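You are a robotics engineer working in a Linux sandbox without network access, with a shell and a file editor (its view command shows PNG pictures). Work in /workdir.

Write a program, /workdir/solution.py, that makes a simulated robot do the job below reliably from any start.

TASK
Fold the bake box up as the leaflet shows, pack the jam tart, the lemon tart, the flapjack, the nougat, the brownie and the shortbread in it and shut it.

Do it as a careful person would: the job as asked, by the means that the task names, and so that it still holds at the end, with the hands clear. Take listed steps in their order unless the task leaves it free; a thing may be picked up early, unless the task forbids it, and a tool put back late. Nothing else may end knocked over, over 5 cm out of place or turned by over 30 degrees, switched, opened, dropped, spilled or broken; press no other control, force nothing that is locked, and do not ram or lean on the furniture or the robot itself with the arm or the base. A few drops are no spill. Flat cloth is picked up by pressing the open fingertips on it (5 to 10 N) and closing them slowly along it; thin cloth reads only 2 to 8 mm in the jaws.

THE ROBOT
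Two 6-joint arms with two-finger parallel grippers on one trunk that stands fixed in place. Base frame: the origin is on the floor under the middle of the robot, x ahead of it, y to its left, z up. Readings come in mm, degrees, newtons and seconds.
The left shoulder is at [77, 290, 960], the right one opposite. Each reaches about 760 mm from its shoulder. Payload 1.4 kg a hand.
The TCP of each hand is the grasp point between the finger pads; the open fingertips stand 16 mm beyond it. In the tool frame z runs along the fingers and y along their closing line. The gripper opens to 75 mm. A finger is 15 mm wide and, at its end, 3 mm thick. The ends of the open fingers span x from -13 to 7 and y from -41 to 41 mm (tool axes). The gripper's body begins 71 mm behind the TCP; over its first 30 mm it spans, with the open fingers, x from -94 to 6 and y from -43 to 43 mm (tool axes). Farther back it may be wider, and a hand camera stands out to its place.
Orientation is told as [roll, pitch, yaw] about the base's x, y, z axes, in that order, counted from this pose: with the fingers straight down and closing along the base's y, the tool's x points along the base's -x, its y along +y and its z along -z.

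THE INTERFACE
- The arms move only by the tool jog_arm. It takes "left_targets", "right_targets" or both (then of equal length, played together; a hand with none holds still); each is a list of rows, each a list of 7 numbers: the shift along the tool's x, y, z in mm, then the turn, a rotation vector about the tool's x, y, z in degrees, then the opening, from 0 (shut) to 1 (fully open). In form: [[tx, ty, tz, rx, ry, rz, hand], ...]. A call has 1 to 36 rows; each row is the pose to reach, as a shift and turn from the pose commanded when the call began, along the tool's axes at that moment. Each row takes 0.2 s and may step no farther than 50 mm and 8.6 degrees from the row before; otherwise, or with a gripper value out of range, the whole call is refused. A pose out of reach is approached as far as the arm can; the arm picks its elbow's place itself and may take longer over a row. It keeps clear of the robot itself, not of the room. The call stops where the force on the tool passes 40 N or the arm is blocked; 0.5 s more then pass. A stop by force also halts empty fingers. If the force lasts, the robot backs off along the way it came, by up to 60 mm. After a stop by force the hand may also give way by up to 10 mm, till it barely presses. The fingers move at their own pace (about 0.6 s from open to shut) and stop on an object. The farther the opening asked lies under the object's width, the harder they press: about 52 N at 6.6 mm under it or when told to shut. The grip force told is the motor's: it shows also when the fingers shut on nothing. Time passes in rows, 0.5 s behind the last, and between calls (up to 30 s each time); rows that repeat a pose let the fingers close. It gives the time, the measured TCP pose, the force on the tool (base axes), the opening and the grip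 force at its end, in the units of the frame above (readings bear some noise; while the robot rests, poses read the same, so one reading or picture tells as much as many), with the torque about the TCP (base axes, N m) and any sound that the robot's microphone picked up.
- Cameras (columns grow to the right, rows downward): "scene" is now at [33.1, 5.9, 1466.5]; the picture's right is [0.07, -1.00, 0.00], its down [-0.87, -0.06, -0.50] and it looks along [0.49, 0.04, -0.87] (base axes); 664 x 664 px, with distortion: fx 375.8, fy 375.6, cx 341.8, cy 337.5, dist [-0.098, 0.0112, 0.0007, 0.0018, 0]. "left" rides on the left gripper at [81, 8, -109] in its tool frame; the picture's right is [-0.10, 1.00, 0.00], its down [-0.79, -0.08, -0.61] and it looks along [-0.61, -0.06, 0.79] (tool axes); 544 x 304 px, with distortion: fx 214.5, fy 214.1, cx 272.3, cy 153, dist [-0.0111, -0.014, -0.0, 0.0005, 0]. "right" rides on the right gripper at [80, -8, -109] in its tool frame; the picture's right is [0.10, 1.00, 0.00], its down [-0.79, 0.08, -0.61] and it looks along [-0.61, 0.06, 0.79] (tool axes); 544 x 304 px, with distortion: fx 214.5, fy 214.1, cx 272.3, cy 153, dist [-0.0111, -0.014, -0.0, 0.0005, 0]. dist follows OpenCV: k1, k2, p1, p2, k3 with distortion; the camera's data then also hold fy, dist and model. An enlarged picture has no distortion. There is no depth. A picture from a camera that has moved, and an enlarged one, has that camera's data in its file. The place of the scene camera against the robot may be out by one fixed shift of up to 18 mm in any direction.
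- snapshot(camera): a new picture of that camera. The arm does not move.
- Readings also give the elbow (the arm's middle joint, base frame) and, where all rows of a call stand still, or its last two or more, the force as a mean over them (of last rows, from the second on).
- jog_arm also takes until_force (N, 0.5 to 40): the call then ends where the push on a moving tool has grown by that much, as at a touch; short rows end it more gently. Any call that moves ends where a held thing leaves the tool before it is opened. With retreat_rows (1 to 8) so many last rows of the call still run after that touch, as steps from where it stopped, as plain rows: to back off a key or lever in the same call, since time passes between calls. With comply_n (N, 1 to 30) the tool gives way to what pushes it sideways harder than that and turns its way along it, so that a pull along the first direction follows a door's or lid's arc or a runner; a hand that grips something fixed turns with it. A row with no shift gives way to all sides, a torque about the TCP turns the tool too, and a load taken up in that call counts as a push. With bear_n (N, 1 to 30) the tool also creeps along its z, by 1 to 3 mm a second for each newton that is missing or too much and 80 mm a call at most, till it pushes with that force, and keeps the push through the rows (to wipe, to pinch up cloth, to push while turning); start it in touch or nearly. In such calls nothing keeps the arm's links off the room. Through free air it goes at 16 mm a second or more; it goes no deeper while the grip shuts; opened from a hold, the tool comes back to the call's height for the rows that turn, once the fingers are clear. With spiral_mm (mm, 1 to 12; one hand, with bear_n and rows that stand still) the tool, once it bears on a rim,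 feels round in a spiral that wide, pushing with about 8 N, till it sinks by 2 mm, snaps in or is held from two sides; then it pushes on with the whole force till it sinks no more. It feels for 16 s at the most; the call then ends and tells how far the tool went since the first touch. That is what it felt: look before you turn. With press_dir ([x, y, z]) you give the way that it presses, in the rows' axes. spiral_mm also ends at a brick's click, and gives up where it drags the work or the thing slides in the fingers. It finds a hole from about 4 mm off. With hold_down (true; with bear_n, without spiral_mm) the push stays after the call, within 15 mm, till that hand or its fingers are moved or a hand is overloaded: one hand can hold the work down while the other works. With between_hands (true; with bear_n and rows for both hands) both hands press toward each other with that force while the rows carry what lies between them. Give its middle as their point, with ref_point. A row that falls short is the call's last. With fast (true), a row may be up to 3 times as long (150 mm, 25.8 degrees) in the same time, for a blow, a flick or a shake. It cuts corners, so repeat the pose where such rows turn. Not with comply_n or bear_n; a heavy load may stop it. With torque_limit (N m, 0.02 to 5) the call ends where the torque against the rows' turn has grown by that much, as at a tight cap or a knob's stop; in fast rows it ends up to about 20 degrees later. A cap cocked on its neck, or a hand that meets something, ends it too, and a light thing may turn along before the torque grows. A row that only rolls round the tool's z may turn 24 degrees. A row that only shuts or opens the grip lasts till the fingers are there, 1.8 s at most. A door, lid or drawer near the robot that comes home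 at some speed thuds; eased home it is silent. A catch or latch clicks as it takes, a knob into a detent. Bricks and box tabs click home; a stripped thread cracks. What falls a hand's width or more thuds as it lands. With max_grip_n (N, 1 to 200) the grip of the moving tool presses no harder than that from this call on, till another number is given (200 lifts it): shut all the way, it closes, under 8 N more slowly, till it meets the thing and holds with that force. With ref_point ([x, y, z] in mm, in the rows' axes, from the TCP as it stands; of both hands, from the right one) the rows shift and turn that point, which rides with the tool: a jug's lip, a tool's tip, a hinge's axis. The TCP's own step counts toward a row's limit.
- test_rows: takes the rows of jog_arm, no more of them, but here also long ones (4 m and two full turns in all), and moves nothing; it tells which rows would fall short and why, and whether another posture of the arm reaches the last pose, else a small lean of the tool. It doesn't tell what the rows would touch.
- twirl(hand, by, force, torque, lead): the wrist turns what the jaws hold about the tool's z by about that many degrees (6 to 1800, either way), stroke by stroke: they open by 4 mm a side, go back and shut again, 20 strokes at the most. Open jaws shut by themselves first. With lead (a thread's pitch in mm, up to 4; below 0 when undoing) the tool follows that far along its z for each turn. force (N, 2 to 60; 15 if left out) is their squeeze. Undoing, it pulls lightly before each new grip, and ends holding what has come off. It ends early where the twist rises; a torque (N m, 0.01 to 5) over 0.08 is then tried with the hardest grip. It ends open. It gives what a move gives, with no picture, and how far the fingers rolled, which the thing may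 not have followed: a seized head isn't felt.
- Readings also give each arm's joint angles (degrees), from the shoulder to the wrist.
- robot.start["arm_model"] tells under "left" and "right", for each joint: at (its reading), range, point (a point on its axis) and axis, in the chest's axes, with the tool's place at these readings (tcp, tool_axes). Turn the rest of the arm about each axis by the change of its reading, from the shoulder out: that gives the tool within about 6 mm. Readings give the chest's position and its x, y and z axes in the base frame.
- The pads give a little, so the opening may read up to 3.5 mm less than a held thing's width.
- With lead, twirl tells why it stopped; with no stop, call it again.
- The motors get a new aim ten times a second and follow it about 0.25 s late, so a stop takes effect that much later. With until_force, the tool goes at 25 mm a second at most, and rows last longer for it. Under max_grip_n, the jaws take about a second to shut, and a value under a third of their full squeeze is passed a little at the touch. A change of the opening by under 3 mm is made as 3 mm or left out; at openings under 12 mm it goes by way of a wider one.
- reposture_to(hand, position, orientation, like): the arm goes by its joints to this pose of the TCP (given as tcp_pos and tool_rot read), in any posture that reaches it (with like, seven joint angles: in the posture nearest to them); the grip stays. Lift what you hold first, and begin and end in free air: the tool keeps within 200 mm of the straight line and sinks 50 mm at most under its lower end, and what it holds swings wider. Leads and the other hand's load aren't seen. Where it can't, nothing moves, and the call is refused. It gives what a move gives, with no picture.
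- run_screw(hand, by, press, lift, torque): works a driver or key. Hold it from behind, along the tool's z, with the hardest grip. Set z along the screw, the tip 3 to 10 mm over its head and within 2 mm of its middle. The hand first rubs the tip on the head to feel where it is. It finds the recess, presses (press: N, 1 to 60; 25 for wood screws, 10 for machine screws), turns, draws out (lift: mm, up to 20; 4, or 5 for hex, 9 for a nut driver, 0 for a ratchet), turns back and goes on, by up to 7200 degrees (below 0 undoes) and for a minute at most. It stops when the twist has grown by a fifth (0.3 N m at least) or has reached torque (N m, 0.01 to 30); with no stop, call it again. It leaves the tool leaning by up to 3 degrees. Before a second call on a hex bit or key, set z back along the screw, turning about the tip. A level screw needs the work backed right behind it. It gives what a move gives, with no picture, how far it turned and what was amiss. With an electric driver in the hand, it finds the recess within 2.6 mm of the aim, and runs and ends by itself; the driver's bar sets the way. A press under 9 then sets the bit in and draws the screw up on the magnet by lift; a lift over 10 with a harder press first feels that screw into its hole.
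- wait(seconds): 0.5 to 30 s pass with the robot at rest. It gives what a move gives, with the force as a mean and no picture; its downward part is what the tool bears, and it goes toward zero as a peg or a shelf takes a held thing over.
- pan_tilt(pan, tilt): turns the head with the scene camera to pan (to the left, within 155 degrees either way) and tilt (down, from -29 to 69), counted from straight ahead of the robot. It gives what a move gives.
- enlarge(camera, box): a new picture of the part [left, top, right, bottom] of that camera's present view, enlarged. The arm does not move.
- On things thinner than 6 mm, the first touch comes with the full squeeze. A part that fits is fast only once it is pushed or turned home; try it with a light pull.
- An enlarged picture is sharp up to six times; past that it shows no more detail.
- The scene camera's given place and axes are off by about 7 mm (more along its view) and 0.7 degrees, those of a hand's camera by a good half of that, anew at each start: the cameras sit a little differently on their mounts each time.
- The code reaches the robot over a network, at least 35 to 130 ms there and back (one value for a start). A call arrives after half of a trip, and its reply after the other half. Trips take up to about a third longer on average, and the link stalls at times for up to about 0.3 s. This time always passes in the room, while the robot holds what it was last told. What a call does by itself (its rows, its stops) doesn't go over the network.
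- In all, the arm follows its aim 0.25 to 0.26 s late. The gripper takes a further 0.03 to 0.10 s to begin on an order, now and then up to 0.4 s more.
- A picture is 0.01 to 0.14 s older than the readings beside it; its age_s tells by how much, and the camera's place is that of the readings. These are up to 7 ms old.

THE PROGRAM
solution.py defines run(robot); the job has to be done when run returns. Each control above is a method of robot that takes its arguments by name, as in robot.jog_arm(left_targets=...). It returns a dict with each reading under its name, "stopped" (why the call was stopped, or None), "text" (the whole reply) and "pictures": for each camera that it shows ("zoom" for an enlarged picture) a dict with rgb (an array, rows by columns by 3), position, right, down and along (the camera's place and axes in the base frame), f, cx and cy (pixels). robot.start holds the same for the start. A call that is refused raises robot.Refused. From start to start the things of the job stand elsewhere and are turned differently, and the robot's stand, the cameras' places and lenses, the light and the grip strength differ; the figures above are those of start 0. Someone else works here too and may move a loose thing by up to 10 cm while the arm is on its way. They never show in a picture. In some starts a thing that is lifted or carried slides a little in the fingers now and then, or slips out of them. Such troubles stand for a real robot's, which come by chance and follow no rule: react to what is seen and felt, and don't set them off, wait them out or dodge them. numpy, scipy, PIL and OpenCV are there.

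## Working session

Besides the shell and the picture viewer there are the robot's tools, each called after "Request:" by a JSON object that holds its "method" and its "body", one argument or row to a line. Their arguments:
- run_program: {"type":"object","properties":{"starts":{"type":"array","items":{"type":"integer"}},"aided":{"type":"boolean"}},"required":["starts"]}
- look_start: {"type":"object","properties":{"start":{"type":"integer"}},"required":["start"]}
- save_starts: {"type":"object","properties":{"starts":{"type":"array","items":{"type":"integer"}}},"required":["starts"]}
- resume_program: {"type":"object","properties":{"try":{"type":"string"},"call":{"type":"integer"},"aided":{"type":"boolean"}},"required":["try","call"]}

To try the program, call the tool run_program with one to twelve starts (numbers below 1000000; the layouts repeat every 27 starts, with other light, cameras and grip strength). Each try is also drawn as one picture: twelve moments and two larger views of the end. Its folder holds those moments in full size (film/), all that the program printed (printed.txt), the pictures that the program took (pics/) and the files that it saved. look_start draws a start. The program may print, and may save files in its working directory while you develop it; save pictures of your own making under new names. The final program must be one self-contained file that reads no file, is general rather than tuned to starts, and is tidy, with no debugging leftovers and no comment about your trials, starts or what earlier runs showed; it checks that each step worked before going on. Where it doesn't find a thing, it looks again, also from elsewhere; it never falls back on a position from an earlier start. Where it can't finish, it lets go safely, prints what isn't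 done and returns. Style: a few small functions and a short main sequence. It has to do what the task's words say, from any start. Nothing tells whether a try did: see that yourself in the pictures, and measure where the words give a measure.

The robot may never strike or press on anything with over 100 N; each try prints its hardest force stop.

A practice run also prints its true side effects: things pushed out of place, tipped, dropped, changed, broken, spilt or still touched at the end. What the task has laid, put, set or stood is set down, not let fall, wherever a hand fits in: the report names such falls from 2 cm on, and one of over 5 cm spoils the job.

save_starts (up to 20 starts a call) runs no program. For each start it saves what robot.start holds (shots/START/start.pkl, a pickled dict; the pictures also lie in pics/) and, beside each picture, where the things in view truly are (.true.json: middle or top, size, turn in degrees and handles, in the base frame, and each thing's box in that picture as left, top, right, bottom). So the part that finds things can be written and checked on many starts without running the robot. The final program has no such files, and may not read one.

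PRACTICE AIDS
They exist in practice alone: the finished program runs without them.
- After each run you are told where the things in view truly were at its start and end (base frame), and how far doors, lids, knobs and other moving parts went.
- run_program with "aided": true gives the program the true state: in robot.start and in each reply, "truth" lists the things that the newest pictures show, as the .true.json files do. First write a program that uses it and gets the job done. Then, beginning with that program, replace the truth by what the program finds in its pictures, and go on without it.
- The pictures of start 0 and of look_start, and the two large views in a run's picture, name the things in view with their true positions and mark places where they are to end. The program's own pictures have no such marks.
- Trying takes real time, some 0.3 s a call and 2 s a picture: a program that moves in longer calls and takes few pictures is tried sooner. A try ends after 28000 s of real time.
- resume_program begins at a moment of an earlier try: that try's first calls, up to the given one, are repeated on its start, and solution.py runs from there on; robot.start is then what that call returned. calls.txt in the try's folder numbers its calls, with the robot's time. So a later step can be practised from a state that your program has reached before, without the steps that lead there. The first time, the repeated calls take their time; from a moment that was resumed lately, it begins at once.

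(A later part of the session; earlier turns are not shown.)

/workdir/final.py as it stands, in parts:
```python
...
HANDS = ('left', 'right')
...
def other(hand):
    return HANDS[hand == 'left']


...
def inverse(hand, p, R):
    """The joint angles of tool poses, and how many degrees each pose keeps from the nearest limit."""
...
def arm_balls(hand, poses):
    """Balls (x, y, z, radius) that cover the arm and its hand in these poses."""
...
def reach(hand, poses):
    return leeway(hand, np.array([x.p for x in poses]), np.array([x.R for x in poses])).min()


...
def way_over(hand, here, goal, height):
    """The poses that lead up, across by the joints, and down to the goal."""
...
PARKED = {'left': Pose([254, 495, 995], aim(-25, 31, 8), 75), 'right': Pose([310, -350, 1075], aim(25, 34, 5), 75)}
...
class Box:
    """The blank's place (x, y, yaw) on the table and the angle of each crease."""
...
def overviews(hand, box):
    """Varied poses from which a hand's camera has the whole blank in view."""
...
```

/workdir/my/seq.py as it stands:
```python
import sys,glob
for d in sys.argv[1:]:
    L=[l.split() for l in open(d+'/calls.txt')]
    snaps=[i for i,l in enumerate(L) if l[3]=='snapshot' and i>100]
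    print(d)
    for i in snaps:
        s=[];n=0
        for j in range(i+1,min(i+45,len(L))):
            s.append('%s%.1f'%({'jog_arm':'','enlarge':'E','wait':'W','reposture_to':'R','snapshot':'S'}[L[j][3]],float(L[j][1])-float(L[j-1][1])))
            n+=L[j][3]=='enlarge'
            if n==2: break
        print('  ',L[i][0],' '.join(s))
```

```bash
cd /workdir; sed -n 1,62p runs/095_start321/calls.txt | awk '{printf "%s:%s:%s  ", $1,$2,substr($4,1,4)}'; echo; echo; sed -n 700,760p runs/095_start321/calls.txt | awk '{printf "%s:%s:%s  ", $1,$2,substr($4,1,4)}'; echo; python3 my/seq.py runs/095_start321 runs/095_start326 runs/095_start327; ls runs/095_start321/pics | grep png | tr '\n' ' '; python3 - <<'E'
import sys; sys.path.insert(0,'/workdir')
from final import *
np.set_printoptions(precision=0,suppress=True)
for place in [(287,206,-101),(277,216,-101),(297,196,-101),(270,206,-101)]:
    box=Box(place); print(place)
    for hand in HANDS:
        here=PARKED[hand]; idle=arm_balls(other(hand),[PARKED[other(hand)]])
        for pose in list(overviews(hand,box))+[PARKED[hand]]:
            way=way_over(hand,here,pose,130)
            print('  ',hand,pose.p,inverse(hand,pose.p,pose.R)[0],'reach %.0f'%reach(hand,[pose]),'way reach %.0f'%reach(hand,way))
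            here=pose
E
```

```text
1:4.4:jog_  2:5.2:repo  3:9.0:jog_  4:9.8:repo  5:11.0:pan_  6:12.1:wait  7:12.2:snap  8:19.3:jog_  9:20.4:wait  10:20.5:snap  11:23.8:jog_  12:24.6:repo  13:25.7:wait  14:25.8:snap  15:29.1:jog_  16:30.2:wait  17:30.3:snap  18:34.0:jog_  19:35.1:wait  20:35.2:snap  21:41.6:jog_  22:47.3:jog_  23:48.4:wait  24:48.5:snap  25:51.6:jog_  26:52.7:wait  27:52.8:snap  28:56.1:jog_  29:57.2:wait  30:57.3:snap  31:60.9:jog_  32:62.0:wait  33:62.0:snap  34:68.3:jog_  35:69.1:repo  36:78.1:jog_  37:78.9:jog_  38:80.0:wait  39:80.1:snap  40:81.2:wait  41:81.3:enla  42:86.8:wait  43:86.9:snap  44:88.0:wait  45:88.0:enla  46:93.1:wait  47:93.2:snap  48:94.3:wait  49:94.4:enla  50:99.3:enla  51:104.0:jog_  52:104.1:enla  53:107.6:jog_  54:109.2:jog_  55:115.0:jog_  56:116.8:jog_  57:121.4:jog_  58:122.5:wait  59:122.6:enla  60:122.7:enla  61:122.8:enla  62:127.1:jog_  

700:1608.9:jog_  701:1610.1:jog_  702:1611.1:jog_  703:1611.9:jog_  704:1612.9:jog_  705:1613.9:jog_  706:1614.7:jog_  707:1618.3:jog_  708:1618.5:enla  709:1619.5:jog_  710:1620.5:jog_  711:1621.5:jog_  712:1623.7:jog_  713:1626.3:jog_  714:1630.6:jog_  715:1630.7:enla  716:1631.6:enla  717:1635.8:jog_  718:1636.9:wait  719:1637.0:snap  720:1638.4:jog_  721:1639.2:jog_  722:1640.6:jog_  723:1641.8:jog_  724:1643.0:jog_  725:1643.8:repo  726:1648.0:jog_  727:1648.8:repo  728:1649.9:wait  729:1650.0:enla  730:1650.1:enla  731:1650.2:enla  732:1651.2:enla  733:1655.6:jog_  734:1656.7:wait  735:1656.8:snap  736:1658.4:jog_  737:1659.2:jog_  738:1660.4:jog_  739:1661.4:jog_  740:1662.4:jog_  741:1663.4:jog_  742:1664.4:jog_  743:1669.4:jog_  744:1669.5:enla  745:1670.7:jog_  746:1671.7:jog_  747:1672.7:jog_  748:1674.9:jog_  749:1677.5:jog_  750:1683.3:jog_  751:1683.4:enla  752:1684.2:enla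  753:1690.8:jog_  754:1690.9:enla  755:1696.2:jog_  756:1699.4:jog_  757:1701.8:jog_  758:1706.0:jog_  759:1707.1:wait  760:1707.2:enla  
runs/095_start321
   639 1.4 1.0 1.2 1.2 0.8 1.1 3.2 1.2 1.2 6.5 W1.1 E0.1 E0.1
   657 1.4 2.1 1.2 1.1 0.8 1.0 0.8 3.8 E0.1 1.1 1.0 1.0 2.0 2.6 4.3 E0.1
   677 1.3 0.8 1.2 1.0 0.8 1.1 1.5 0.8 5.0 E0.1 1.1 1.0 1.0 2.0 2.6 4.2 E0.1
   698 1.4 0.8 1.2 1.0 0.8 1.0 1.0 0.8 3.6 E0.2 1.0 1.0 1.0 2.2 2.6 4.3 E0.1
   719 1.4 0.8 1.4 1.2 1.2 R0.8 4.2 R0.8 W1.1 E0.1 E0.1
   735 1.6 0.8 1.2 1.0 1.0 1.0 1.0 5.0 E0.1 1.2 1.0 1.0 2.2 2.6 5.8 E0.1
   765 1.4 0.8 1.2 1.0 0.8 1.1 1.5 0.8 4.2 E0.1 1.0 1.0 0.8 2.4 2.7 5.4 E0.1
   786 1.4 0.8 1.2 1.0 0.9 1.0 1.2 0.8 4.6 E0.1 1.1 1.0 1.0 2.4 2.6 5.6 E0.1
runs/095_start326
   593 1.5 1.0 1.2 0.9 0.8 1.0 1.0 4.6 4.5 E0.1 1.0 1.0 1.0 2.5 2.6 4.2 E0.1
   614 1.2 0.9 1.2 1.0 0.8 0.9 1.0 3.8 1.6 1.1 6.0 R0.8 R0.8 W1.1 E0.0 E0.1
   635 1.2 1.5 1.7 0.9 1.0 0.9 1.0 4.0 E0.1 1.0 1.0 1.0 2.3 2.6 4.2 E0.1
   655 1.4 1.0 1.2 1.0 0.8 0.9 1.4 4.4 4.3 E0.1 1.0 1.1 1.0 2.2 2.6 5.6 E0.0
   676 1.4 0.8 1.1 1.0 0.8 1.0 0.9 4.9 4.7 E0.1 1.0 1.0 1.0 2.1 2.6 6.0 E0.1
   707 1.4 0.8 1.1 0.8 0.8 1.0 0.9 5.2 E0.1 1.1 0.9 1.0 2.0 2.5 5.1 E0.0
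   727 1.5 0.7 1.2 1.0 0.8 1.0 1.0 7.4 E0.1 1.1 0.9 1.0 2.2 2.6 5.2 E0.1
runs/095_start327
   544 1.1 1.0 1.2 1.1 0.8 1.0 1.0 4.6 E0.1 1.1 1.0 1.1 2.3 2.6 4.4 E0.1
   574 1.5 0.8 1.2 1.0 0.8 1.1 1.0 7.4 E0.1 1.1 1.0 1.0 2.4 2.6 5.5 E0.1
   604 1.4 0.9 1.2 1.0 0.8 1.0 1.1 4.2 E0.1 1.1 1.0 1.0 2.0 2.6 4.1 E0.1
   624 1.4 0.9 1.2 1.0 0.9 1.0 1.2 0.8 4.2 E0.1 1.1 1.0 1.0 2.2 2.7 5.8 E0.1
   645 1.4 0.8 1.2 1.1 0.8 1.0 1.3 0.8 3.7 E0.1 1.0 1.0 1.0 2.3 2.6 4.2 E0.1
   666 1.5 0.8 1.3 1.1 0.8 1.1 R0.8 0.8 0.8 0.8 1.1 0.8 1.3 0.8 1.0 0.8 1.3 1.2 R0.8 5.2 W1.1 E0.1 E0.2
   694 2.0 1.3 1.7 1.5 1.5 0.8 1.0 3.8 E0.1 1.1 1.0 1.0 2.2 2.7 5.7 E0.1
000_left.png 000_right.png 000_scene.png 009_scene.png 013_left.png 018_left.png 022_left.png 025_left.png 031_right.png 035_right.png 038_right.png 042_right.png 050_scene.png 052_zoom.png 055_left.png 057_zoom.png 060_right.png 062_zoom.png 063_zoom.png 066_zoom.png 076_zoom.png 077_zoom.png 078_zoom.png 080_zoom.png 090_zoom.png 091_zoom.png 092_zoom.png 094_zoom.png 105_zoom.png 106_zoom.png 107_zoom.png 110_zoom.png 121_zoom.png 122_zoom.png 123_zoom.png 125_zoom.png 132_zoom.png 133_zoom.png 134_zoom.png 137_zoom.png 145_zoom.png 146_zoom.png 147_zoom.png 150_zoom.png 158_zoom.png 159_zoom.png 160_zoom.png 162_zoom.png 170_zoom.png 171_zoom.png 172_zoom.png 174_zoom.png 185_zoom.png 186_zoom.png 187_zoom.png 189_zoom.png 199_zoom.png 200_zoom.png 201_zoom.png 204_zoom.png 211_zoom.png 212_zoom.png 213_zoom.png 215_zoom.png 218_zoom.png 231_zoom.png 232_zoom.png 233_zoom.png 235_zoom.png 242_zoom.png 243_zoom.png 244_zoom.png 246_zoom.png 249_zoom.png 261_zoom.png 262_zoom.png 263_zoom.png 266_zoom.png 269_zoom.png 281_zoom.png 282_zoom.png 283_zoom.png 285_zoom.png 292_zoom.png 293_zoom.png 294_zoom.png 296_zoom.png 299_zoom.png 311_zoom.png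 312_zoom.png 313_zoom.png 316_zoom.png 322_zoom.png 323_zoom.png 324_zoom.png 326_zoom.png 333_zoom.png 334_zoom.png 335_zoom.png 337_zoom.png 340_zoom.png 352_zoom.png 353_zoom.png 354_zoom.png 356_zoom.png 363_zoom.png 364_zoom.png 365_zoom.png 367_zoom.png 374_zoom.png 375_zoom.png 376_zoom.png 378_zoom.png 386_zoom.png 387_zoom.png 388_zoom.png 390_zoom.png 397_zoom.png 398_zoom.png 399_zoom.png 401_zoom.png 409_zoom.png 410_zoom.png 411_zoom.png 413_zoom.png 420_zoom.png 421_zoom.png 422_zoom.png 424_zoom.png 427_zoom.png 448_zoom.png 449_zoom.png 450_zoom.png 452_zoom.png 457_zoom.png 458_zoom.png 459_zoom.png 461_zoom.png 467_zoom.png 468_zoom.png 469_zoom.png 471_zoom.png 477_zoom.png 478_zoom.png 479_zoom.png 481_zoom.png 484_zoom.png 511_zoom.png 512_zoom.png 513_zoom.png 515_zoom.png 522_zoom.png 523_zoom.png 524_zoom.png 526_zoom.png 533_zoom.png 534_zoom.png 535_zoom.png 537_zoom.png 544_zoom.png 545_zoom.png 546_zoom.png 549_zoom.png 555_zoom.png 556_zoom.png 557_zoom.png 559_zoom.png 566_zoom.png 567_zoom.png 568_zoom.png 570_zoom.png 580_zoom.png 581_zoom.png 582_zoom.png 584_zoom.png 591_zoom.png 592_zoom.png 593_zoom.png 595_zoom.png 603_zoom.png 604_zoom.png 605_zoom.png 607_zoom.png 616_zoom.png 617_zoom.png 618_zoom.png 620_zoom.png 626_zoom.png 627_zoom.png 628_zoom.png 630_zoom.png 638_zoom.png 639_zoom.png 640_zoom.png 642_zoom.png 649_zoom.png 650_zoom.png 651_zoom.png 653_zoom.png 660_zoom.png 661_zoom.png 662_zoom.png 665_zoom.png 671_zoom.png 672_zoom.png 673_zoom.png 675_zoom.png 678_zoom.png 693_zoom.png 694_zoom.png 695_zoom.png 696_zoom.png 700_left.png 712_zoom.png 713_zoom.png 714_zoom.png 715_zoom.png 718_left.png 727_zoom.png 734_zoom.png 735_zoom.png 738_left.png 748_zoom.png 756_zoom.png 757_zoom.png 760_left.png 770_zoom.png 777_zoom.png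 778_zoom.png 781_right.png 791_zoom.png 792_zoom.png 793_zoom.png 794_zoom.png 797_right.png 807_zoom.png 814_zoom.png 815_zoom.png 817_zoom.png 823_zoom.png 824_zoom.png 825_zoom.png 828_right.png 838_zoom.png 845_zoom.png 846_zoom.png 849_right.png 860_zoom.png 867_zoom.png 869_zoom.png 903_zoom.png 904_zoom.png 905_zoom.png (287, 206, -101)
   left [393. 290. 868.] [ -9.  18. 109.  52.   0.  85.] reach 33 way reach 11
   left [210. 278. 849.] [-14. -22. 152.  40.  -1.  27.] reach 22 way reach 22
   left [305. 169. 882.] [-23.  23. 102.  65.  -1. -29.] reach 23 way reach 22
   left [232. 123. 863.] [-38.  -9. 141.  38.   3. -96.] reach 22 way reach 22
   left [ 245.  499. 1007.] [ 57.  -2. 101.  77. -31.  73.] reach 11 way reach 11
   right [272. 149. 853.] [61. 53. 56. 61. -1. 50.] reach 27 way reach 12
   right [223. 112. 849.] [66. 42. 76. 52. -0. 23.] reach 28 way reach 20
   right [358.  68. 850.] [ 53.  49.  63.  57.   1. -28.] reach 31 way reach 23
   right [380. 122. 863.] [ 57.  55.  51.  64.   1. -87.] reach 24 way reach 19
   right [ 301. -355. 1087.] [-22. -17.  97.  76.  24. -46.] reach 12 way reach 12
(277, 216, -101)
   left [381. 300. 868.] [ -8.  16. 113.  51.   0.  85.] reach 33 way reach 11
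   left [199. 286. 849.] [-13. -26. 154.  42.  -1.  28.] reach 17 way reach 17
   left [295. 177. 882.] [-22.  20. 106.  64.  -1. -29.] reach 24 way reach 17
   left [224. 131. 863.] [-37. -12. 144.  39.   3. -97.] reach 21 way reach 21
   left [ 245.  499. 1007.] [ 57.  -2. 101.  77. -31.  73.] reach 11 way reach 11
   right [263. 157. 853.] [62. 54. 54. 62. -1. 50.] reach 26 way reach 12
   right [215. 120. 849.] [68. 43. 74. 53. -0. 22.] reach 28 way reach 19
   right [351.  77. 850.] [ 55.  50.  62.  58.   1. -28.] reach 30 way reach 23
   right [372. 133. 863.] [ 59.  57.  47.  66.   1. -86.] reach 22 way reach 15
   right [ 301. -355. 1087.] [-22. -17.  97.  76.  24. -46.] reach 12 way reach 12
(297, 196, -101)
   left [404. 280. 868.] [-11.  21. 106.  53.   0.  84.] reach 34 way reach 11
   left [222. 270. 849.] [-16. -18. 150.  38.  -1.  27.] reach 22 way reach 22
   left [315. 160. 882.] [-24.  25.  99.  66.  -1. -29.] reach 22 way reach 21
   left [241. 114. 863.] [-38.  -6. 139.  38.   3. -95.] reach 23 way reach 21
   left [ 245.  499. 1007.] [ 57.  -2. 101.  77. -31.  73.] reach 11 way reach 11
   right [274. 178. 851.] [62. 44. 76. 41. -2. 82.] reach 33 way reach 12
   right [231. 104. 849.] [65. 41. 78. 51. -0. 23.] reach 28 way reach 28
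   right [365.  58. 850.] [ 52.  49.  64.  57.   1. -28.] reach 31 way reach 24
   right [388. 110. 863.] [ 56.  54.  54.  63.   1. -87.] reach 25 way reach 20
   right [ 301. -355. 1087.] [-22. -17.  97.  76.  24. -46.] reach 12 way reach 12
(270, 206, -101)
   left [377. 290. 868.] [-10.  15. 113.  51.   0.  85.] reach 33 way reach 11
   left [195. 281. 849.] [-15. -26. 154.  42.  -1.  28.] reach 14 way reach 14
   left [288. 170. 882.] [-25.  19. 107.  64.  -1. -29.] reach 24 way reach 14
   left [213. 124. 863.] [-40. -13. 144.  39.   3. -97.] reach 21 way reach 21
   left [ 245.  499. 1007.] [ 57.  -2. 101.  77. -31.  73.] reach 11 way reach 11
   right [256. 146. 853.] [63. 50. 61. 59. -1. 50.] reach 29 way reach 12
   right [209. 110. 849.] [68. 40. 79. 51. -0. 23.] reach 23 way reach 23
   right [344.  67. 850.] [ 55.  47.  68.  55.   1. -28.] reach 33 way reach 23
   right [365. 124. 863.] [ 59.  53.  55.  62.   1. -87.] reach 26 way reach 21
   right [ 301. -355. 1087.] [-22. -17.  97.  76.  24. -46.] reach 12 way reach 12
```

```bash
cd /workdir; cp -r src my/src_v15; cp final.py solution.py; python3 -c "import solution"
```

```text
(no output)
```

Request:
{"method": "run_program", "body": {
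  "starts": [340,341,342,343,344,345,346,347,348,349,350,351]
}}

```text
start 340: the program ran to its end; ended at 1904 s after 853 calls; force stops 1, the hardest at 40 N; side effects: none; picture: runs/096_start340/film.png
truly, at the start (base frame, mm): bake box middle [517.0, 256.0, 741.0], turned -24.0 degrees; jam tart middle [507.0, -244.0, 752.0], turned -5.0 degrees; bake box inside top [518.0, 257.0, 743.0], turned -24.0 degrees; lemon tart middle [582.0, -257.0, 752.0], turned -17.0 degrees; flapjack middle [520.0, -170.0, 753.0], turned -6.0 degrees; nougat middle [595.0, -183.0, 754.0], turned -13.0 degrees; brownie middle [533.0, -96.0, 754.0], turned -2.0 degrees; shortbread middle [607.0, -109.0, 752.0], turned -15.0 degrees; bake box left front ear middle [370.0, 209.0, 741.0], turned to -0.0 degrees (shut 90.0, open 0.0); bake box inner wall middle [454.0, 115.0, 741.0], turned to 0.0 degrees (shut 90.0, open 0.0); bake box wall top middle [465.0, 140.0, 741.0], turned to -0.0 degrees (shut 90.0, open 0.0); bake box front wall middle [476.0, 164.0, 741.0], turned to -0.0 degrees (shut 90.0, open 0.0); bake box left side middle [412.0, 303.0, 741.0], turned to 0.0 degrees (shut 90.0, open 0.0); bake box right front ear middle [580.0, 115.0, 741.0], turned to -0.0 degrees (shut 90.0, open 0.0); bake box left back ear middle [453.0, 394.0, 741.0], turned to 0.0 degrees (shut 90.0, open 0.0)
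truly, at the end (base frame, mm): bake box middle [421.0, 70.0, 741.0], turned 4.0 degrees; jam tart middle [367.0, 99.0, 751.0], turned 14.0 degrees; bake box inside top [421.0, 72.0, 743.0], turned 4.0 degrees; lemon tart middle [475.0, 104.0, 751.0], turned 4.0 degrees; flapjack middle [372.0, 43.0, 752.0], turned -87.0 degrees; nougat middle [424.0, 104.0, 753.0], turned -86.0 degrees; brownie middle [476.0, 49.0, 753.0], turned 3.0 degrees; shortbread middle [422.0, 53.0, 751.0], turned 2.0 degrees; bake box left back ear middle [351.0, 139.0, 765.0], turned to 89.5 degrees (shut 90.0, open 0.0); bake box back wall middle [416.0, 147.0, 765.0], turned to 89.6 degrees (shut 90.0, open 0.0)
truly, parts that move: bake box left front ear turns from 90 (shut) to 0 (open) degrees: -0 at the start, -26.4 to 157.7 on the way, 89.6 at the end; bake box inner wall turns from 90 (shut) to 0 (open) degrees: 0 at the start, -1 to 109 on the way, 99.6 at the end; bake box wall top turns from 90 (shut) to 0 (open) degrees: -0 at the start, -0.2 to 97.9 on the way, 79.3 at the end; bake box front wall turns from 90 (shut) to 0 (open) degrees: -0 at the start, -0.1 to 90.6 on the way, 89.5 at the end; bake box left side turns from 90 (shut) to 0 (open) degrees: 0 at the start, 0 to 145.6 on the way, 88.8 at the end; bake box right front ear turns from 90 (shut) to 0 (open) degrees: -0 at the start, -54.2 to 144 on the way, 89.6 at the end; bake box left back ear turns from 90 (shut) to 0 (open) degrees: 0 at the start, -26.4 to 146.4 on the way, 89.5 at the end; bake box left lid wing turns from 90 (shut) to 0 (open) degrees: 0 at the start, 0 to 151 on the way, 88.3 at the end

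start 341: the program ran to its end; ended at 1682 s after 750 calls; force stops 0; side effects: none; picture: runs/096_start341/film.png
truly, at the start (base frame, mm): bake box middle [397.0, 229.0, 741.0], turned -106.0 degrees; jam tart middle [292.0, -103.0, 752.0], turned -76.0 degrees; bake box inside top [399.0, 228.0, 743.0], turned -106.0 degrees; lemon tart middle [304.0, -178.0, 752.0], turned -88.0 degrees; flapjack middle [366.0, -92.0, 753.0], turned -77.0 degrees; nougat middle [378.0, -167.0, 754.0], turned -84.0 degrees; brownie middle [441.0, -80.0, 754.0], turned -73.0 degrees; shortbread middle [452.0, -156.0, 752.0], turned -86.0 degrees; bake box right side middle [365.0, 118.0, 741.0], turned to 0.0 degrees (shut 90.0, open 0.0); bake box right front ear middle [267.0, 147.0, 741.0], turned to -0.0 degrees (shut 90.0, open 0.0); bake box right back ear middle [461.0, 90.0, 741.0], turned to 0.0 degrees (shut 90.0, open 0.0); bake box front wall middle [301.0, 257.0, 741.0], turned to -0.0 degrees (shut 90.0, open 0.0); baking tray middle [372.0, -129.0, 744.0], turned -81.0 degrees; bake box wall top middle [275.0, 264.0, 741.0], turned to -0.0 degrees (shut 90.0, open 0.0); bake box inner wall middle [250.0, 272.0, 741.0], turned to 0.0 degrees (shut 90.0, open 0.0); bake box back wall middle [493.0, 201.0, 741.0], turned to -0.0 degrees (shut 90.0, open 0.0)
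truly, at the end (base frame, mm): bake box middle [369.0, 116.0, 741.0], turned -9.0 degrees; jam tart middle [324.0, 153.0, 751.0], turned 16.0 degrees; bake box inside top [369.0, 118.0, 743.0], turned -9.0 degrees; lemon tart middle [427.0, 137.0, 751.0], turned -37.0 degrees; flapjack middle [313.0, 98.0, 752.0], turned 169.0 degrees; nougat middle [374.0, 148.0, 753.0], turned -10.0 degrees; brownie middle [420.0, 82.0, 753.0], turned -98.0 degrees; shortbread middle [367.0, 92.0, 751.0], turned -9.0 degrees; bake box left back ear middle [316.0, 199.0, 765.0], turned to 89.4 degrees (shut 90.0, open 0.0); baking tray middle [372.0, -129.0, 744.0], turned -81.0 degrees; bake box back wall middle [381.0, 193.0, 765.0], turned to 87.5 degrees (shut 90.0, open 0.0); bake box left lid wing middle [283.0, 135.0, 767.0], turned to 87.8 degrees (shut 90.0, open 0.0); bake box left side middle [278.0, 131.0, 765.0], turned to 90.1 degrees (shut 90.0, open 0.0)
truly, parts that move: bake box right side turns from 90 (shut) to 0 (open) degrees: 0 at the start, 0 to 150 on the way, 90.1 at the end; bake box right front ear turns from 90 (shut) to 0 (open) degrees: -0 at the start, -33.6 to 136 on the way, 89.6 at the end; bake box right back ear turns from 90 (shut) to 0 (open) degrees: 0 at the start, -34.1 to 158.3 on the way, 93.4 at the end; bake box front wall turns from 90 (shut) to 0 (open) degrees: -0 at the start, -0.1 to 90.7 on the way, 89.5 at the end; bake box wall top turns from 90 (shut) to 0 (open) degrees: -0 at the start, -0.2 to 98.5 on the way, 80.1 at the end; bake box inner wall turns from 90 (shut) to 0 (open) degrees: 0 at the start, 0 to 104.7 on the way, 98.9 at the end; bake box back wall turns from 90 (shut) to 0 (open) degrees: -0 at the start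, -3.1 to 90.6 on the way, 87.5 at the end; bake box left front ear turns from 90 (shut) to 0 (open) degrees: -0 at the start, -38.5 to 124.7 on the way, 89.6 at the end

start 342: the program ran to its end; ended at 1688 s after 730 calls; force stops 0; side effects: none; picture: runs/096_start342/film.png
truly, at the start (base frame, mm): bake box middle [405.0, 189.0, 741.0], turned -89.0 degrees; jam tart middle [385.0, -54.0, 752.0], turned -176.0 degrees; bake box inside top [407.0, 189.0, 743.0], turned -89.0 degrees; lemon tart middle [309.0, -53.0, 752.0], turned 172.0 degrees; flapjack middle [384.0, -129.0, 753.0], turned -177.0 degrees; nougat middle [308.0, -128.0, 754.0], turned 176.0 degrees; brownie middle [383.0, -204.0, 754.0], turned -173.0 degrees; shortbread middle [307.0, -203.0, 752.0], turned 174.0 degrees; bake box front wall middle [305.0, 187.0, 741.0], turned to -0.0 degrees (shut 90.0, open 0.0); bake box right front ear middle [304.0, 72.0, 741.0], turned to -0.0 degrees (shut 90.0, open 0.0); bake box wall top middle [278.0, 186.0, 741.0], turned to -0.0 degrees (shut 90.0, open 0.0); bake box inner wall middle [251.0, 186.0, 741.0], turned to 0.0 degrees (shut 90.0, open 0.0); bake box right side middle [407.0, 73.0, 741.0], turned to 0.0 degrees (shut 90.0, open 0.0); baking tray middle [346.0, -129.0, 744.0], turned 179.0 degrees; bake box left front ear middle [300.0, 302.0, 741.0], turned to -0.0 degrees (shut 90.0, open 0.0); bake box left side middle [403.0, 304.0, 741.0], turned to 0.0 degrees (shut 90.0, open 0.0)
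truly, at the end (base frame, mm): bake box middle [342.0, 120.0, 741.0], turned -9.0 degrees; bake box inside top [342.0, 121.0, 743.0], turned -9.0 degrees; nougat middle [346.0, 149.0, 753.0], turned -99.0 degrees; brownie middle [390.0, 84.0, 753.0], turned 170.0 degrees; shortbread middle [338.0, 95.0, 751.0], turned 171.0 degrees; bake box left back ear middle [288.0, 202.0, 765.0], turned to 89.4 degrees (shut 90.0, open 0.0); bake box back wall middle [353.0, 196.0, 765.0], turned to 87.5 degrees (shut 90.0, open 0.0); baking tray middle [346.0, -129.0, 744.0], turned 179.0 degrees; bake box left lid wing middle [256.0, 138.0, 767.0], turned to 89.3 degrees (shut 90.0, open 0.0); bake box left side middle [251.0, 133.0, 765.0], turned to 89.9 degrees (shut 90.0, open 0.0); bake box lid middle [343.0, 127.0, 785.0], turned to 95.2 degrees (shut 90.0, open 0.0)
truly, parts that move: bake box front wall turns from 90 (shut) to 0 (open) degrees: -0 at the start, -0.1 to 90.6 on the way, 89.5 at the end; bake box right front ear turns from 90 (shut) to 0 (open) degrees: -0 at the start, -46 to 134.2 on the way, 89.6 at the end; bake box wall top turns from 90 (shut) to 0 (open) degrees: -0 at the start, -0.1 to 94.8 on the way, 79.6 at the end; bake box inner wall turns from 90 (shut) to 0 (open) degrees: 0 at the start, -5.7 to 104 on the way, 99.4 at the end; bake box right side turns from 90 (shut) to 0 (open) degrees: 0 at the start, 0 to 153.7 on the way, 89.6 at the end; bake box left front ear turns from 90 (shut) to 0 (open) degrees: -0 at the start, -42.5 to 134.1 on the way, 89.6 at the end; bake box left side turns from 90 (shut) to 0 (open) degrees: 0 at the start, 0 to 152.6 on the way, 89.9 at the end; bake box right back ear turns from 90 (shut) to 0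 (open) degrees: 0 at the start, -46.4 to 159.2 on the way, 89.4 at the end

start 343: the program ran to its end; ended at 1853 s after 798 calls; force stops 0; side effects: none; picture: runs/096_start343/film.png
truly, at the start (base frame, mm): bake box middle [422.0, 251.0, 741.0], turned -122.0 degrees; jam tart middle [398.0, -165.0, 752.0], turned 29.0 degrees; bake box inside top [424.0, 250.0, 743.0], turned -122.0 degrees; lemon tart middle [468.0, -134.0, 752.0], turned 17.0 degrees; flapjack middle [368.0, -96.0, 753.0], turned 28.0 degrees; nougat middle [437.0, -66.0, 754.0], turned 21.0 degrees; brownie middle [337.0, -28.0, 754.0], turned 32.0 degrees; shortbread middle [407.0, 3.0, 752.0], turned 19.0 degrees; bake box right front ear middle [275.0, 208.0, 741.0], turned to -0.0 degrees (shut 90.0, open 0.0); bake box right side middle [362.0, 153.0, 741.0], turned to 0.0 degrees (shut 90.0, open 0.0); bake box front wall middle [337.0, 304.0, 741.0], turned to -0.0 degrees (shut 90.0, open 0.0); bake box wall top middle [315.0, 318.0, 741.0], turned to -0.0 degrees (shut 90.0, open 0.0); bake box inner wall middle [292.0, 332.0, 741.0], turned to 0.0 degrees (shut 90.0, open 0.0); bake box right back ear middle [446.0, 101.0, 741.0], turned to 0.0 degrees (shut 90.0, open 0.0); bake box back wall middle [508.0, 198.0, 741.0], turned to -0.0 degrees (shut 90.0, open 0.0); bake box left front ear middle [396.0, 403.0, 741.0], turned to -0.0 degrees (shut 90.0, open 0.0)
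truly, at the end (base frame, mm): bake box middle [407.0, 157.0, 741.0], turned 9.0 degrees; bake box inside top [407.0, 158.0, 743.0], turned 9.0 degrees; lemon tart middle [456.0, 197.0, 751.0], turned -140.0 degrees; shortbread middle [411.0, 132.0, 751.0], turned 99.0 degrees; bake box back wall middle [395.0, 233.0, 765.0], turned to 87.9 degrees (shut 90.0, open 0.0); bake box right back ear middle [460.0, 240.0, 765.0], turned to 89.4 degrees (shut 90.0, open 0.0); bake box left lid wing middle [322.0, 148.0, 767.0], turned to 95.2 degrees (shut 90.0, open 0.0); bake box lid middle [406.0, 163.0, 785.0], turned to 94.7 degrees (shut 90.0, open 0.0); bake box left side middle [317.0, 142.0, 765.0], turned to 91.4 degrees (shut 90.0, open 0.0)
truly, parts that move: bake box right front ear turns from 90 (shut) to 0 (open) degrees: -0 at the start, -38.8 to 140.1 on the way, 89.6 at the end; bake box right side turns from 90 (shut) to 0 (open) degrees: 0 at the start, 0 to 151.5 on the way, 89.4 at the end; bake box front wall turns from 90 (shut) to 0 (open) degrees: -0 at the start, -0.1 to 90.6 on the way, 89.5 at the end; bake box wall top turns from 90 (shut) to 0 (open) degrees: -0 at the start, -0 to 97.7 on the way, 80.3 at the end; bake box inner wall turns from 90 (shut) to 0 (open) degrees: 0 at the start, 0 to 104.9 on the way, 98.7 at the end; bake box right back ear turns from 90 (shut) to 0 (open) degrees: 0 at the start, -39.3 to 147.2 on the way, 89.4 at the end; bake box back wall turns from 90 (shut) to 0 (open) degrees: -0 at the start, -8.3 to 90.6 on the way, 87.9 at the end; bake box left front ear turns from 90 (shut) to 0 (open) degrees: -0 at the start, -66.8 to 133.8 on the way, 89.6 at the end

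start 344: the program ran to its end; ended at 1936 s after 818 calls; force stops 0; side effects: none; picture: runs/096_start344/film.png
truly, at the start (base frame, mm): bake box middle [447.0, 318.0, 741.0], turned -27.0 degrees; jam tart middle [360.0, -127.0, 752.0], turned 7.0 degrees; bake box inside top [448.0, 320.0, 743.0], turned -27.0 degrees; lemon tart middle [436.0, -124.0, 752.0], turned -5.0 degrees; flapjack middle [358.0, -52.0, 753.0], turned 6.0 degrees; nougat middle [434.0, -49.0, 754.0], turned -1.0 degrees; brownie middle [355.0, 23.0, 754.0], turned 10.0 degrees; shortbread middle [431.0, 26.0, 752.0], turned -3.0 degrees; bake box left front ear middle [298.0, 280.0, 741.0], turned to -0.0 degrees (shut 90.0, open 0.0); bake box wall top middle [389.0, 205.0, 741.0], turned to -0.0 degrees (shut 90.0, open 0.0); baking tray middle [396.0, -50.0, 744.0], turned 2.0 degrees; bake box inner wall middle [377.0, 182.0, 741.0], turned to 0.0 degrees (shut 90.0, open 0.0); bake box front wall middle [401.0, 229.0, 741.0], turned to -0.0 degrees (shut 90.0, open 0.0); bake box left side middle [345.0, 371.0, 741.0], turned to 0.0 degrees (shut 90.0, open 0.0); bake box right front ear middle [502.0, 174.0, 741.0], turned to -0.0 degrees (shut 90.0, open 0.0); bake box left back ear middle [391.0, 460.0, 741.0], turned to 0.0 degrees (shut 90.0, open 0.0)
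truly, at the end (base frame, mm): bake box middle [383.0, 171.0, 741.0], turned 6.0 degrees; bake box inside top [382.0, 173.0, 743.0], turned 6.0 degrees; shortbread middle [381.0, 152.0, 751.0], turned 6.0 degrees; bake box back wall middle [375.0, 248.0, 765.0], turned to 87.5 degrees (shut 90.0, open 0.0); bake box lid middle [382.0, 178.0, 785.0], turned to 95.2 degrees (shut 90.0, open 0.0); bake box left lid wing middle [297.0, 167.0, 767.0], turned to 93.8 degrees (shut 90.0, open 0.0); bake box left side middle [291.0, 162.0, 765.0], turned to 89.7 degrees (shut 90.0, open 0.0)
truly, parts that move: bake box left front ear turns from 90 (shut) to 0 (open) degrees: -0 at the start, -52.2 to 151.4 on the way, 89.6 at the end; bake box wall top turns from 90 (shut) to 0 (open) degrees: -0 at the start, -0 to 91.7 on the way, 80.8 at the end; bake box inner wall turns from 90 (shut) to 0 (open) degrees: 0 at the start, -0.2 to 107.2 on the way, 98.2 at the end; bake box front wall turns from 90 (shut) to 0 (open) degrees: -0 at the start, -0.4 to 90.6 on the way, 89.5 at the end; bake box left side turns from 90 (shut) to 0 (open) degrees: 0 at the start, 0 to 155.6 on the way, 89.7 at the end; bake box right front ear turns from 90 (shut) to 0 (open) degrees: -0 at the start, -74.6 to 145.1 on the way, 89.6 at the end; bake box left back ear turns from 90 (shut) to 0 (open) degrees: 0 at the start, -52.5 to 162.4 on the way, 89.4 at the end; bake box left lid wing turns from 90 (shut) to 0 (open) degrees: 0 at the start, 0 to 160.8 on the way, 93.8 at the end

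start 345: the program ran to its end; ended at 1565 s after 770 calls; force stops 0; side effects: none; picture: runs/096_start345/film.png
truly, at the start (base frame, mm): bake box middle [297.0, 150.0, 741.0], turned -28.0 degrees; jam tart middle [323.0, -101.0, 752.0], turned 177.0 degrees; bake box inside top [298.0, 152.0, 743.0], turned -28.0 degrees; lemon tart middle [248.0, -91.0, 752.0], turned 165.0 degrees; flapjack middle [313.0, -176.0, 753.0], turned 176.0 degrees; nougat middle [238.0, -166.0, 754.0], turned 169.0 degrees; brownie middle [303.0, -250.0, 754.0], turned -180.0 degrees; shortbread middle [228.0, -240.0, 752.0], turned 167.0 degrees; bake box right front ear middle [350.0, 5.0, 741.0], turned to -0.0 degrees (shut 90.0, open 0.0); bake box front wall middle [249.0, 62.0, 741.0], turned to -0.0 degrees (shut 90.0, open 0.0); bake box right side middle [398.0, 96.0, 741.0], turned to 0.0 degrees (shut 90.0, open 0.0); bake box wall top middle [237.0, 38.0, 741.0], turned to -0.0 degrees (shut 90.0, open 0.0); bake box inner wall middle [224.0, 15.0, 741.0], turned to 0.0 degrees (shut 90.0, open 0.0); baking tray middle [275.0, -171.0, 744.0], turned 172.0 degrees; bake box right back ear middle [445.0, 183.0, 741.0], turned to 0.0 degrees (shut 90.0, open 0.0); bake box back wall middle [344.0, 238.0, 741.0], turned to -0.0 degrees (shut 90.0, open 0.0)
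truly, at the end (base frame, mm): bake box middle [370.0, 165.0, 742.0], turned 38.0 degrees; jam tart middle [323.0, -101.0, 752.0], turned 177.0 degrees; bake box inside top [369.0, 167.0, 743.0], turned 38.0 degrees; lemon tart middle [248.0, -91.0, 752.0], turned 165.0 degrees; flapjack middle [313.0, -176.0, 753.0], turned 176.0 degrees; nougat middle [238.0, -166.0, 754.0], turned 169.0 degrees; brownie middle [303.0, -250.0, 754.0], turned -180.0 degrees; shortbread middle [228.0, -240.0, 752.0], turned 167.0 degrees; bake box lid flap middle [193.0, 390.0, 742.0], turned to 1.4 degrees (shut 90.0, open 0.0); bake box right lid wing middle [330.0, 386.0, 742.0], turned to 0.2 degrees (shut 90.0, open 0.0); bake box lid middle [249.0, 319.0, 741.0], turned to 0.0 degrees (shut 90.0, open 0.0); bake box right back ear middle [376.0, 261.0, 764.0], turned to 93.5 degrees (shut 90.0, open 0.0); bake box left lid wing middle [165.0, 256.0, 742.0], turned to 1.2 degrees (shut 90.0, open 0.0); bake box back wall middle [308.0, 244.0, 742.0], turned to -0.0 degrees (shut 90.0, open 0.0); baking tray middle [275.0, -171.0, 744.0], turned 172.0 degrees; bake box left back ear middle [272.0, 183.0, 765.0], turned to 86.3 degrees (shut 90.0, open 0.0)
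truly, parts that move: bake box right front ear turns from 90 (shut) to 0 (open) degrees: -0 at the start, -72.4 to 141.3 on the way, 88.5 at the end; bake box front wall turns from 90 (shut) to 0 (open) degrees: -0 at the start, -0.1 to 90.6 on the way, 50.5 at the end; bake box right side turns from 90 (shut) to 0 (open) degrees: 0 at the start, 0 to 160.8 on the way, 91.7 at the end; bake box wall top turns from 90 (shut) to 0 (open) degrees: -0 at the start, -0 to 60.8 on the way, 34.3 at the end; bake box inner wall turns from 90 (shut) to 0 (open) degrees: 0 at the start, 0 to 123.5 on the way, 72.6 at the end; bake box right back ear turns from 90 (shut) to 0 (open) degrees: 0 at the start, -71.3 to 159.1 on the way, 93.5 at the end; bake box back wall turns from 90 (shut) to 0 (open) degrees: -0 at the start, -4.3 to 3.1 on the way, -0 at the end; bake box left lid wing turns from 90 (shut) to 0 (open) degrees: 0 at the start, 0 to 1.3 on the way, 1.2 at the end
Not done from this step on: lock front (the tabs do not click home)

start 346: the program ran to its end; ended at 1775 s after 788 calls; force stops 0; side effects: none; picture: runs/096_start346/film.png
truly, at the start (base frame, mm): bake box middle [335.0, 365.0, 741.0], turned -68.0 degrees; jam tart middle [380.0, -17.0, 752.0], turned -80.0 degrees; bake box inside top [337.0, 366.0, 743.0], turned -68.0 degrees; lemon tart middle [386.0, -93.0, 752.0], turned -92.0 degrees; flapjack middle [455.0, -11.0, 753.0], turned -81.0 degrees; nougat middle [461.0, -87.0, 754.0], turned -88.0 degrees; brownie middle [530.0, -5.0, 754.0], turned -77.0 degrees; shortbread middle [536.0, -81.0, 752.0], turned -90.0 degrees; bake box right front ear middle [282.0, 221.0, 741.0], turned to -0.0 degrees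 (shut 90.0, open 0.0); bake box right side middle [378.0, 258.0, 741.0], turned to 0.0 degrees (shut 90.0, open 0.0); bake box front wall middle [242.0, 329.0, 741.0], turned to -0.0 degrees (shut 90.0, open 0.0); bake box wall top middle [217.0, 319.0, 741.0], turned to -0.0 degrees (shut 90.0, open 0.0); bake box inner wall middle [192.0, 309.0, 741.0], turned to -0.0 degrees (shut 90.0, open 0.0); bake box right back ear middle [470.0, 295.0, 741.0], turned to 0.0 degrees (shut 90.0, open 0.0); bake box back wall middle [429.0, 402.0, 741.0], turned to -0.0 degrees (shut 90.0, open 0.0); bake box left front ear middle [198.0, 435.0, 741.0], turned to -0.0 degrees (shut 90.0, open 0.0)
truly, at the end (base frame, mm): bake box middle [384.0, 169.0, 741.0], turned 10.0 degrees; bake box inside top [384.0, 171.0, 743.0], turned 10.0 degrees; flapjack middle [333.0, 135.0, 752.0], turned 99.0 degrees; brownie middle [440.0, 153.0, 753.0], turned 103.0 degrees; shortbread middle [389.0, 147.0, 751.0], turned 11.0 degrees; bake box back wall middle [371.0, 245.0, 765.0], turned to 89.1 degrees (shut 90.0, open 0.0); bake box lid middle [383.0, 175.0, 785.0], turned to 93.5 degrees (shut 90.0, open 0.0); bake box left lid wing middle [297.0, 158.0, 767.0], turned to 88.3 degrees (shut 90.0, open 0.0); bake box left side middle [294.0, 154.0, 765.0], turned to 89.5 degrees (shut 90.0, open 0.0)
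truly, parts that move: bake box right front ear turns from 90 (shut) to 0 (open) degrees: -0 at the start, -48.3 to 135 on the way, 89.6 at the end; bake box right side turns from 90 (shut) to 0 (open) degrees: 0 at the start, 0 to 154.3 on the way, 90.2 at the end; bake box front wall turns from 90 (shut) to 0 (open) degrees: -0 at the start, -0.1 to 90.5 on the way, 89.5 at the end; bake box wall top turns from 90 (shut) to 0 (open) degrees: -0 at the start, -0 to 97.7 on the way, 80.1 at the end; bake box inner wall turns from 90 (shut) to 0 (open) degrees: -0 at the start, -0.3 to 104.1 on the way, 99 at the end; bake box right back ear turns from 90 (shut) to 0 (open) degrees: 0 at the start, -48.7 to 155.8 on the way, 90.8 at the end; bake box back wall turns from 90 (shut) to 0 (open) degrees: -0 at the start, -0.9 to 90.6 on the way, 89.1 at the end; bake box left front ear turns from 90 (shut) to 0 (open) degrees: -0 at the start, -49.5 to 150.7 on the way, 89.6 at the end

start 347: the program ran to its end; ended at 1977 s after 871 calls; force stops 0; side effects: none; picture: runs/096_start347/film.png
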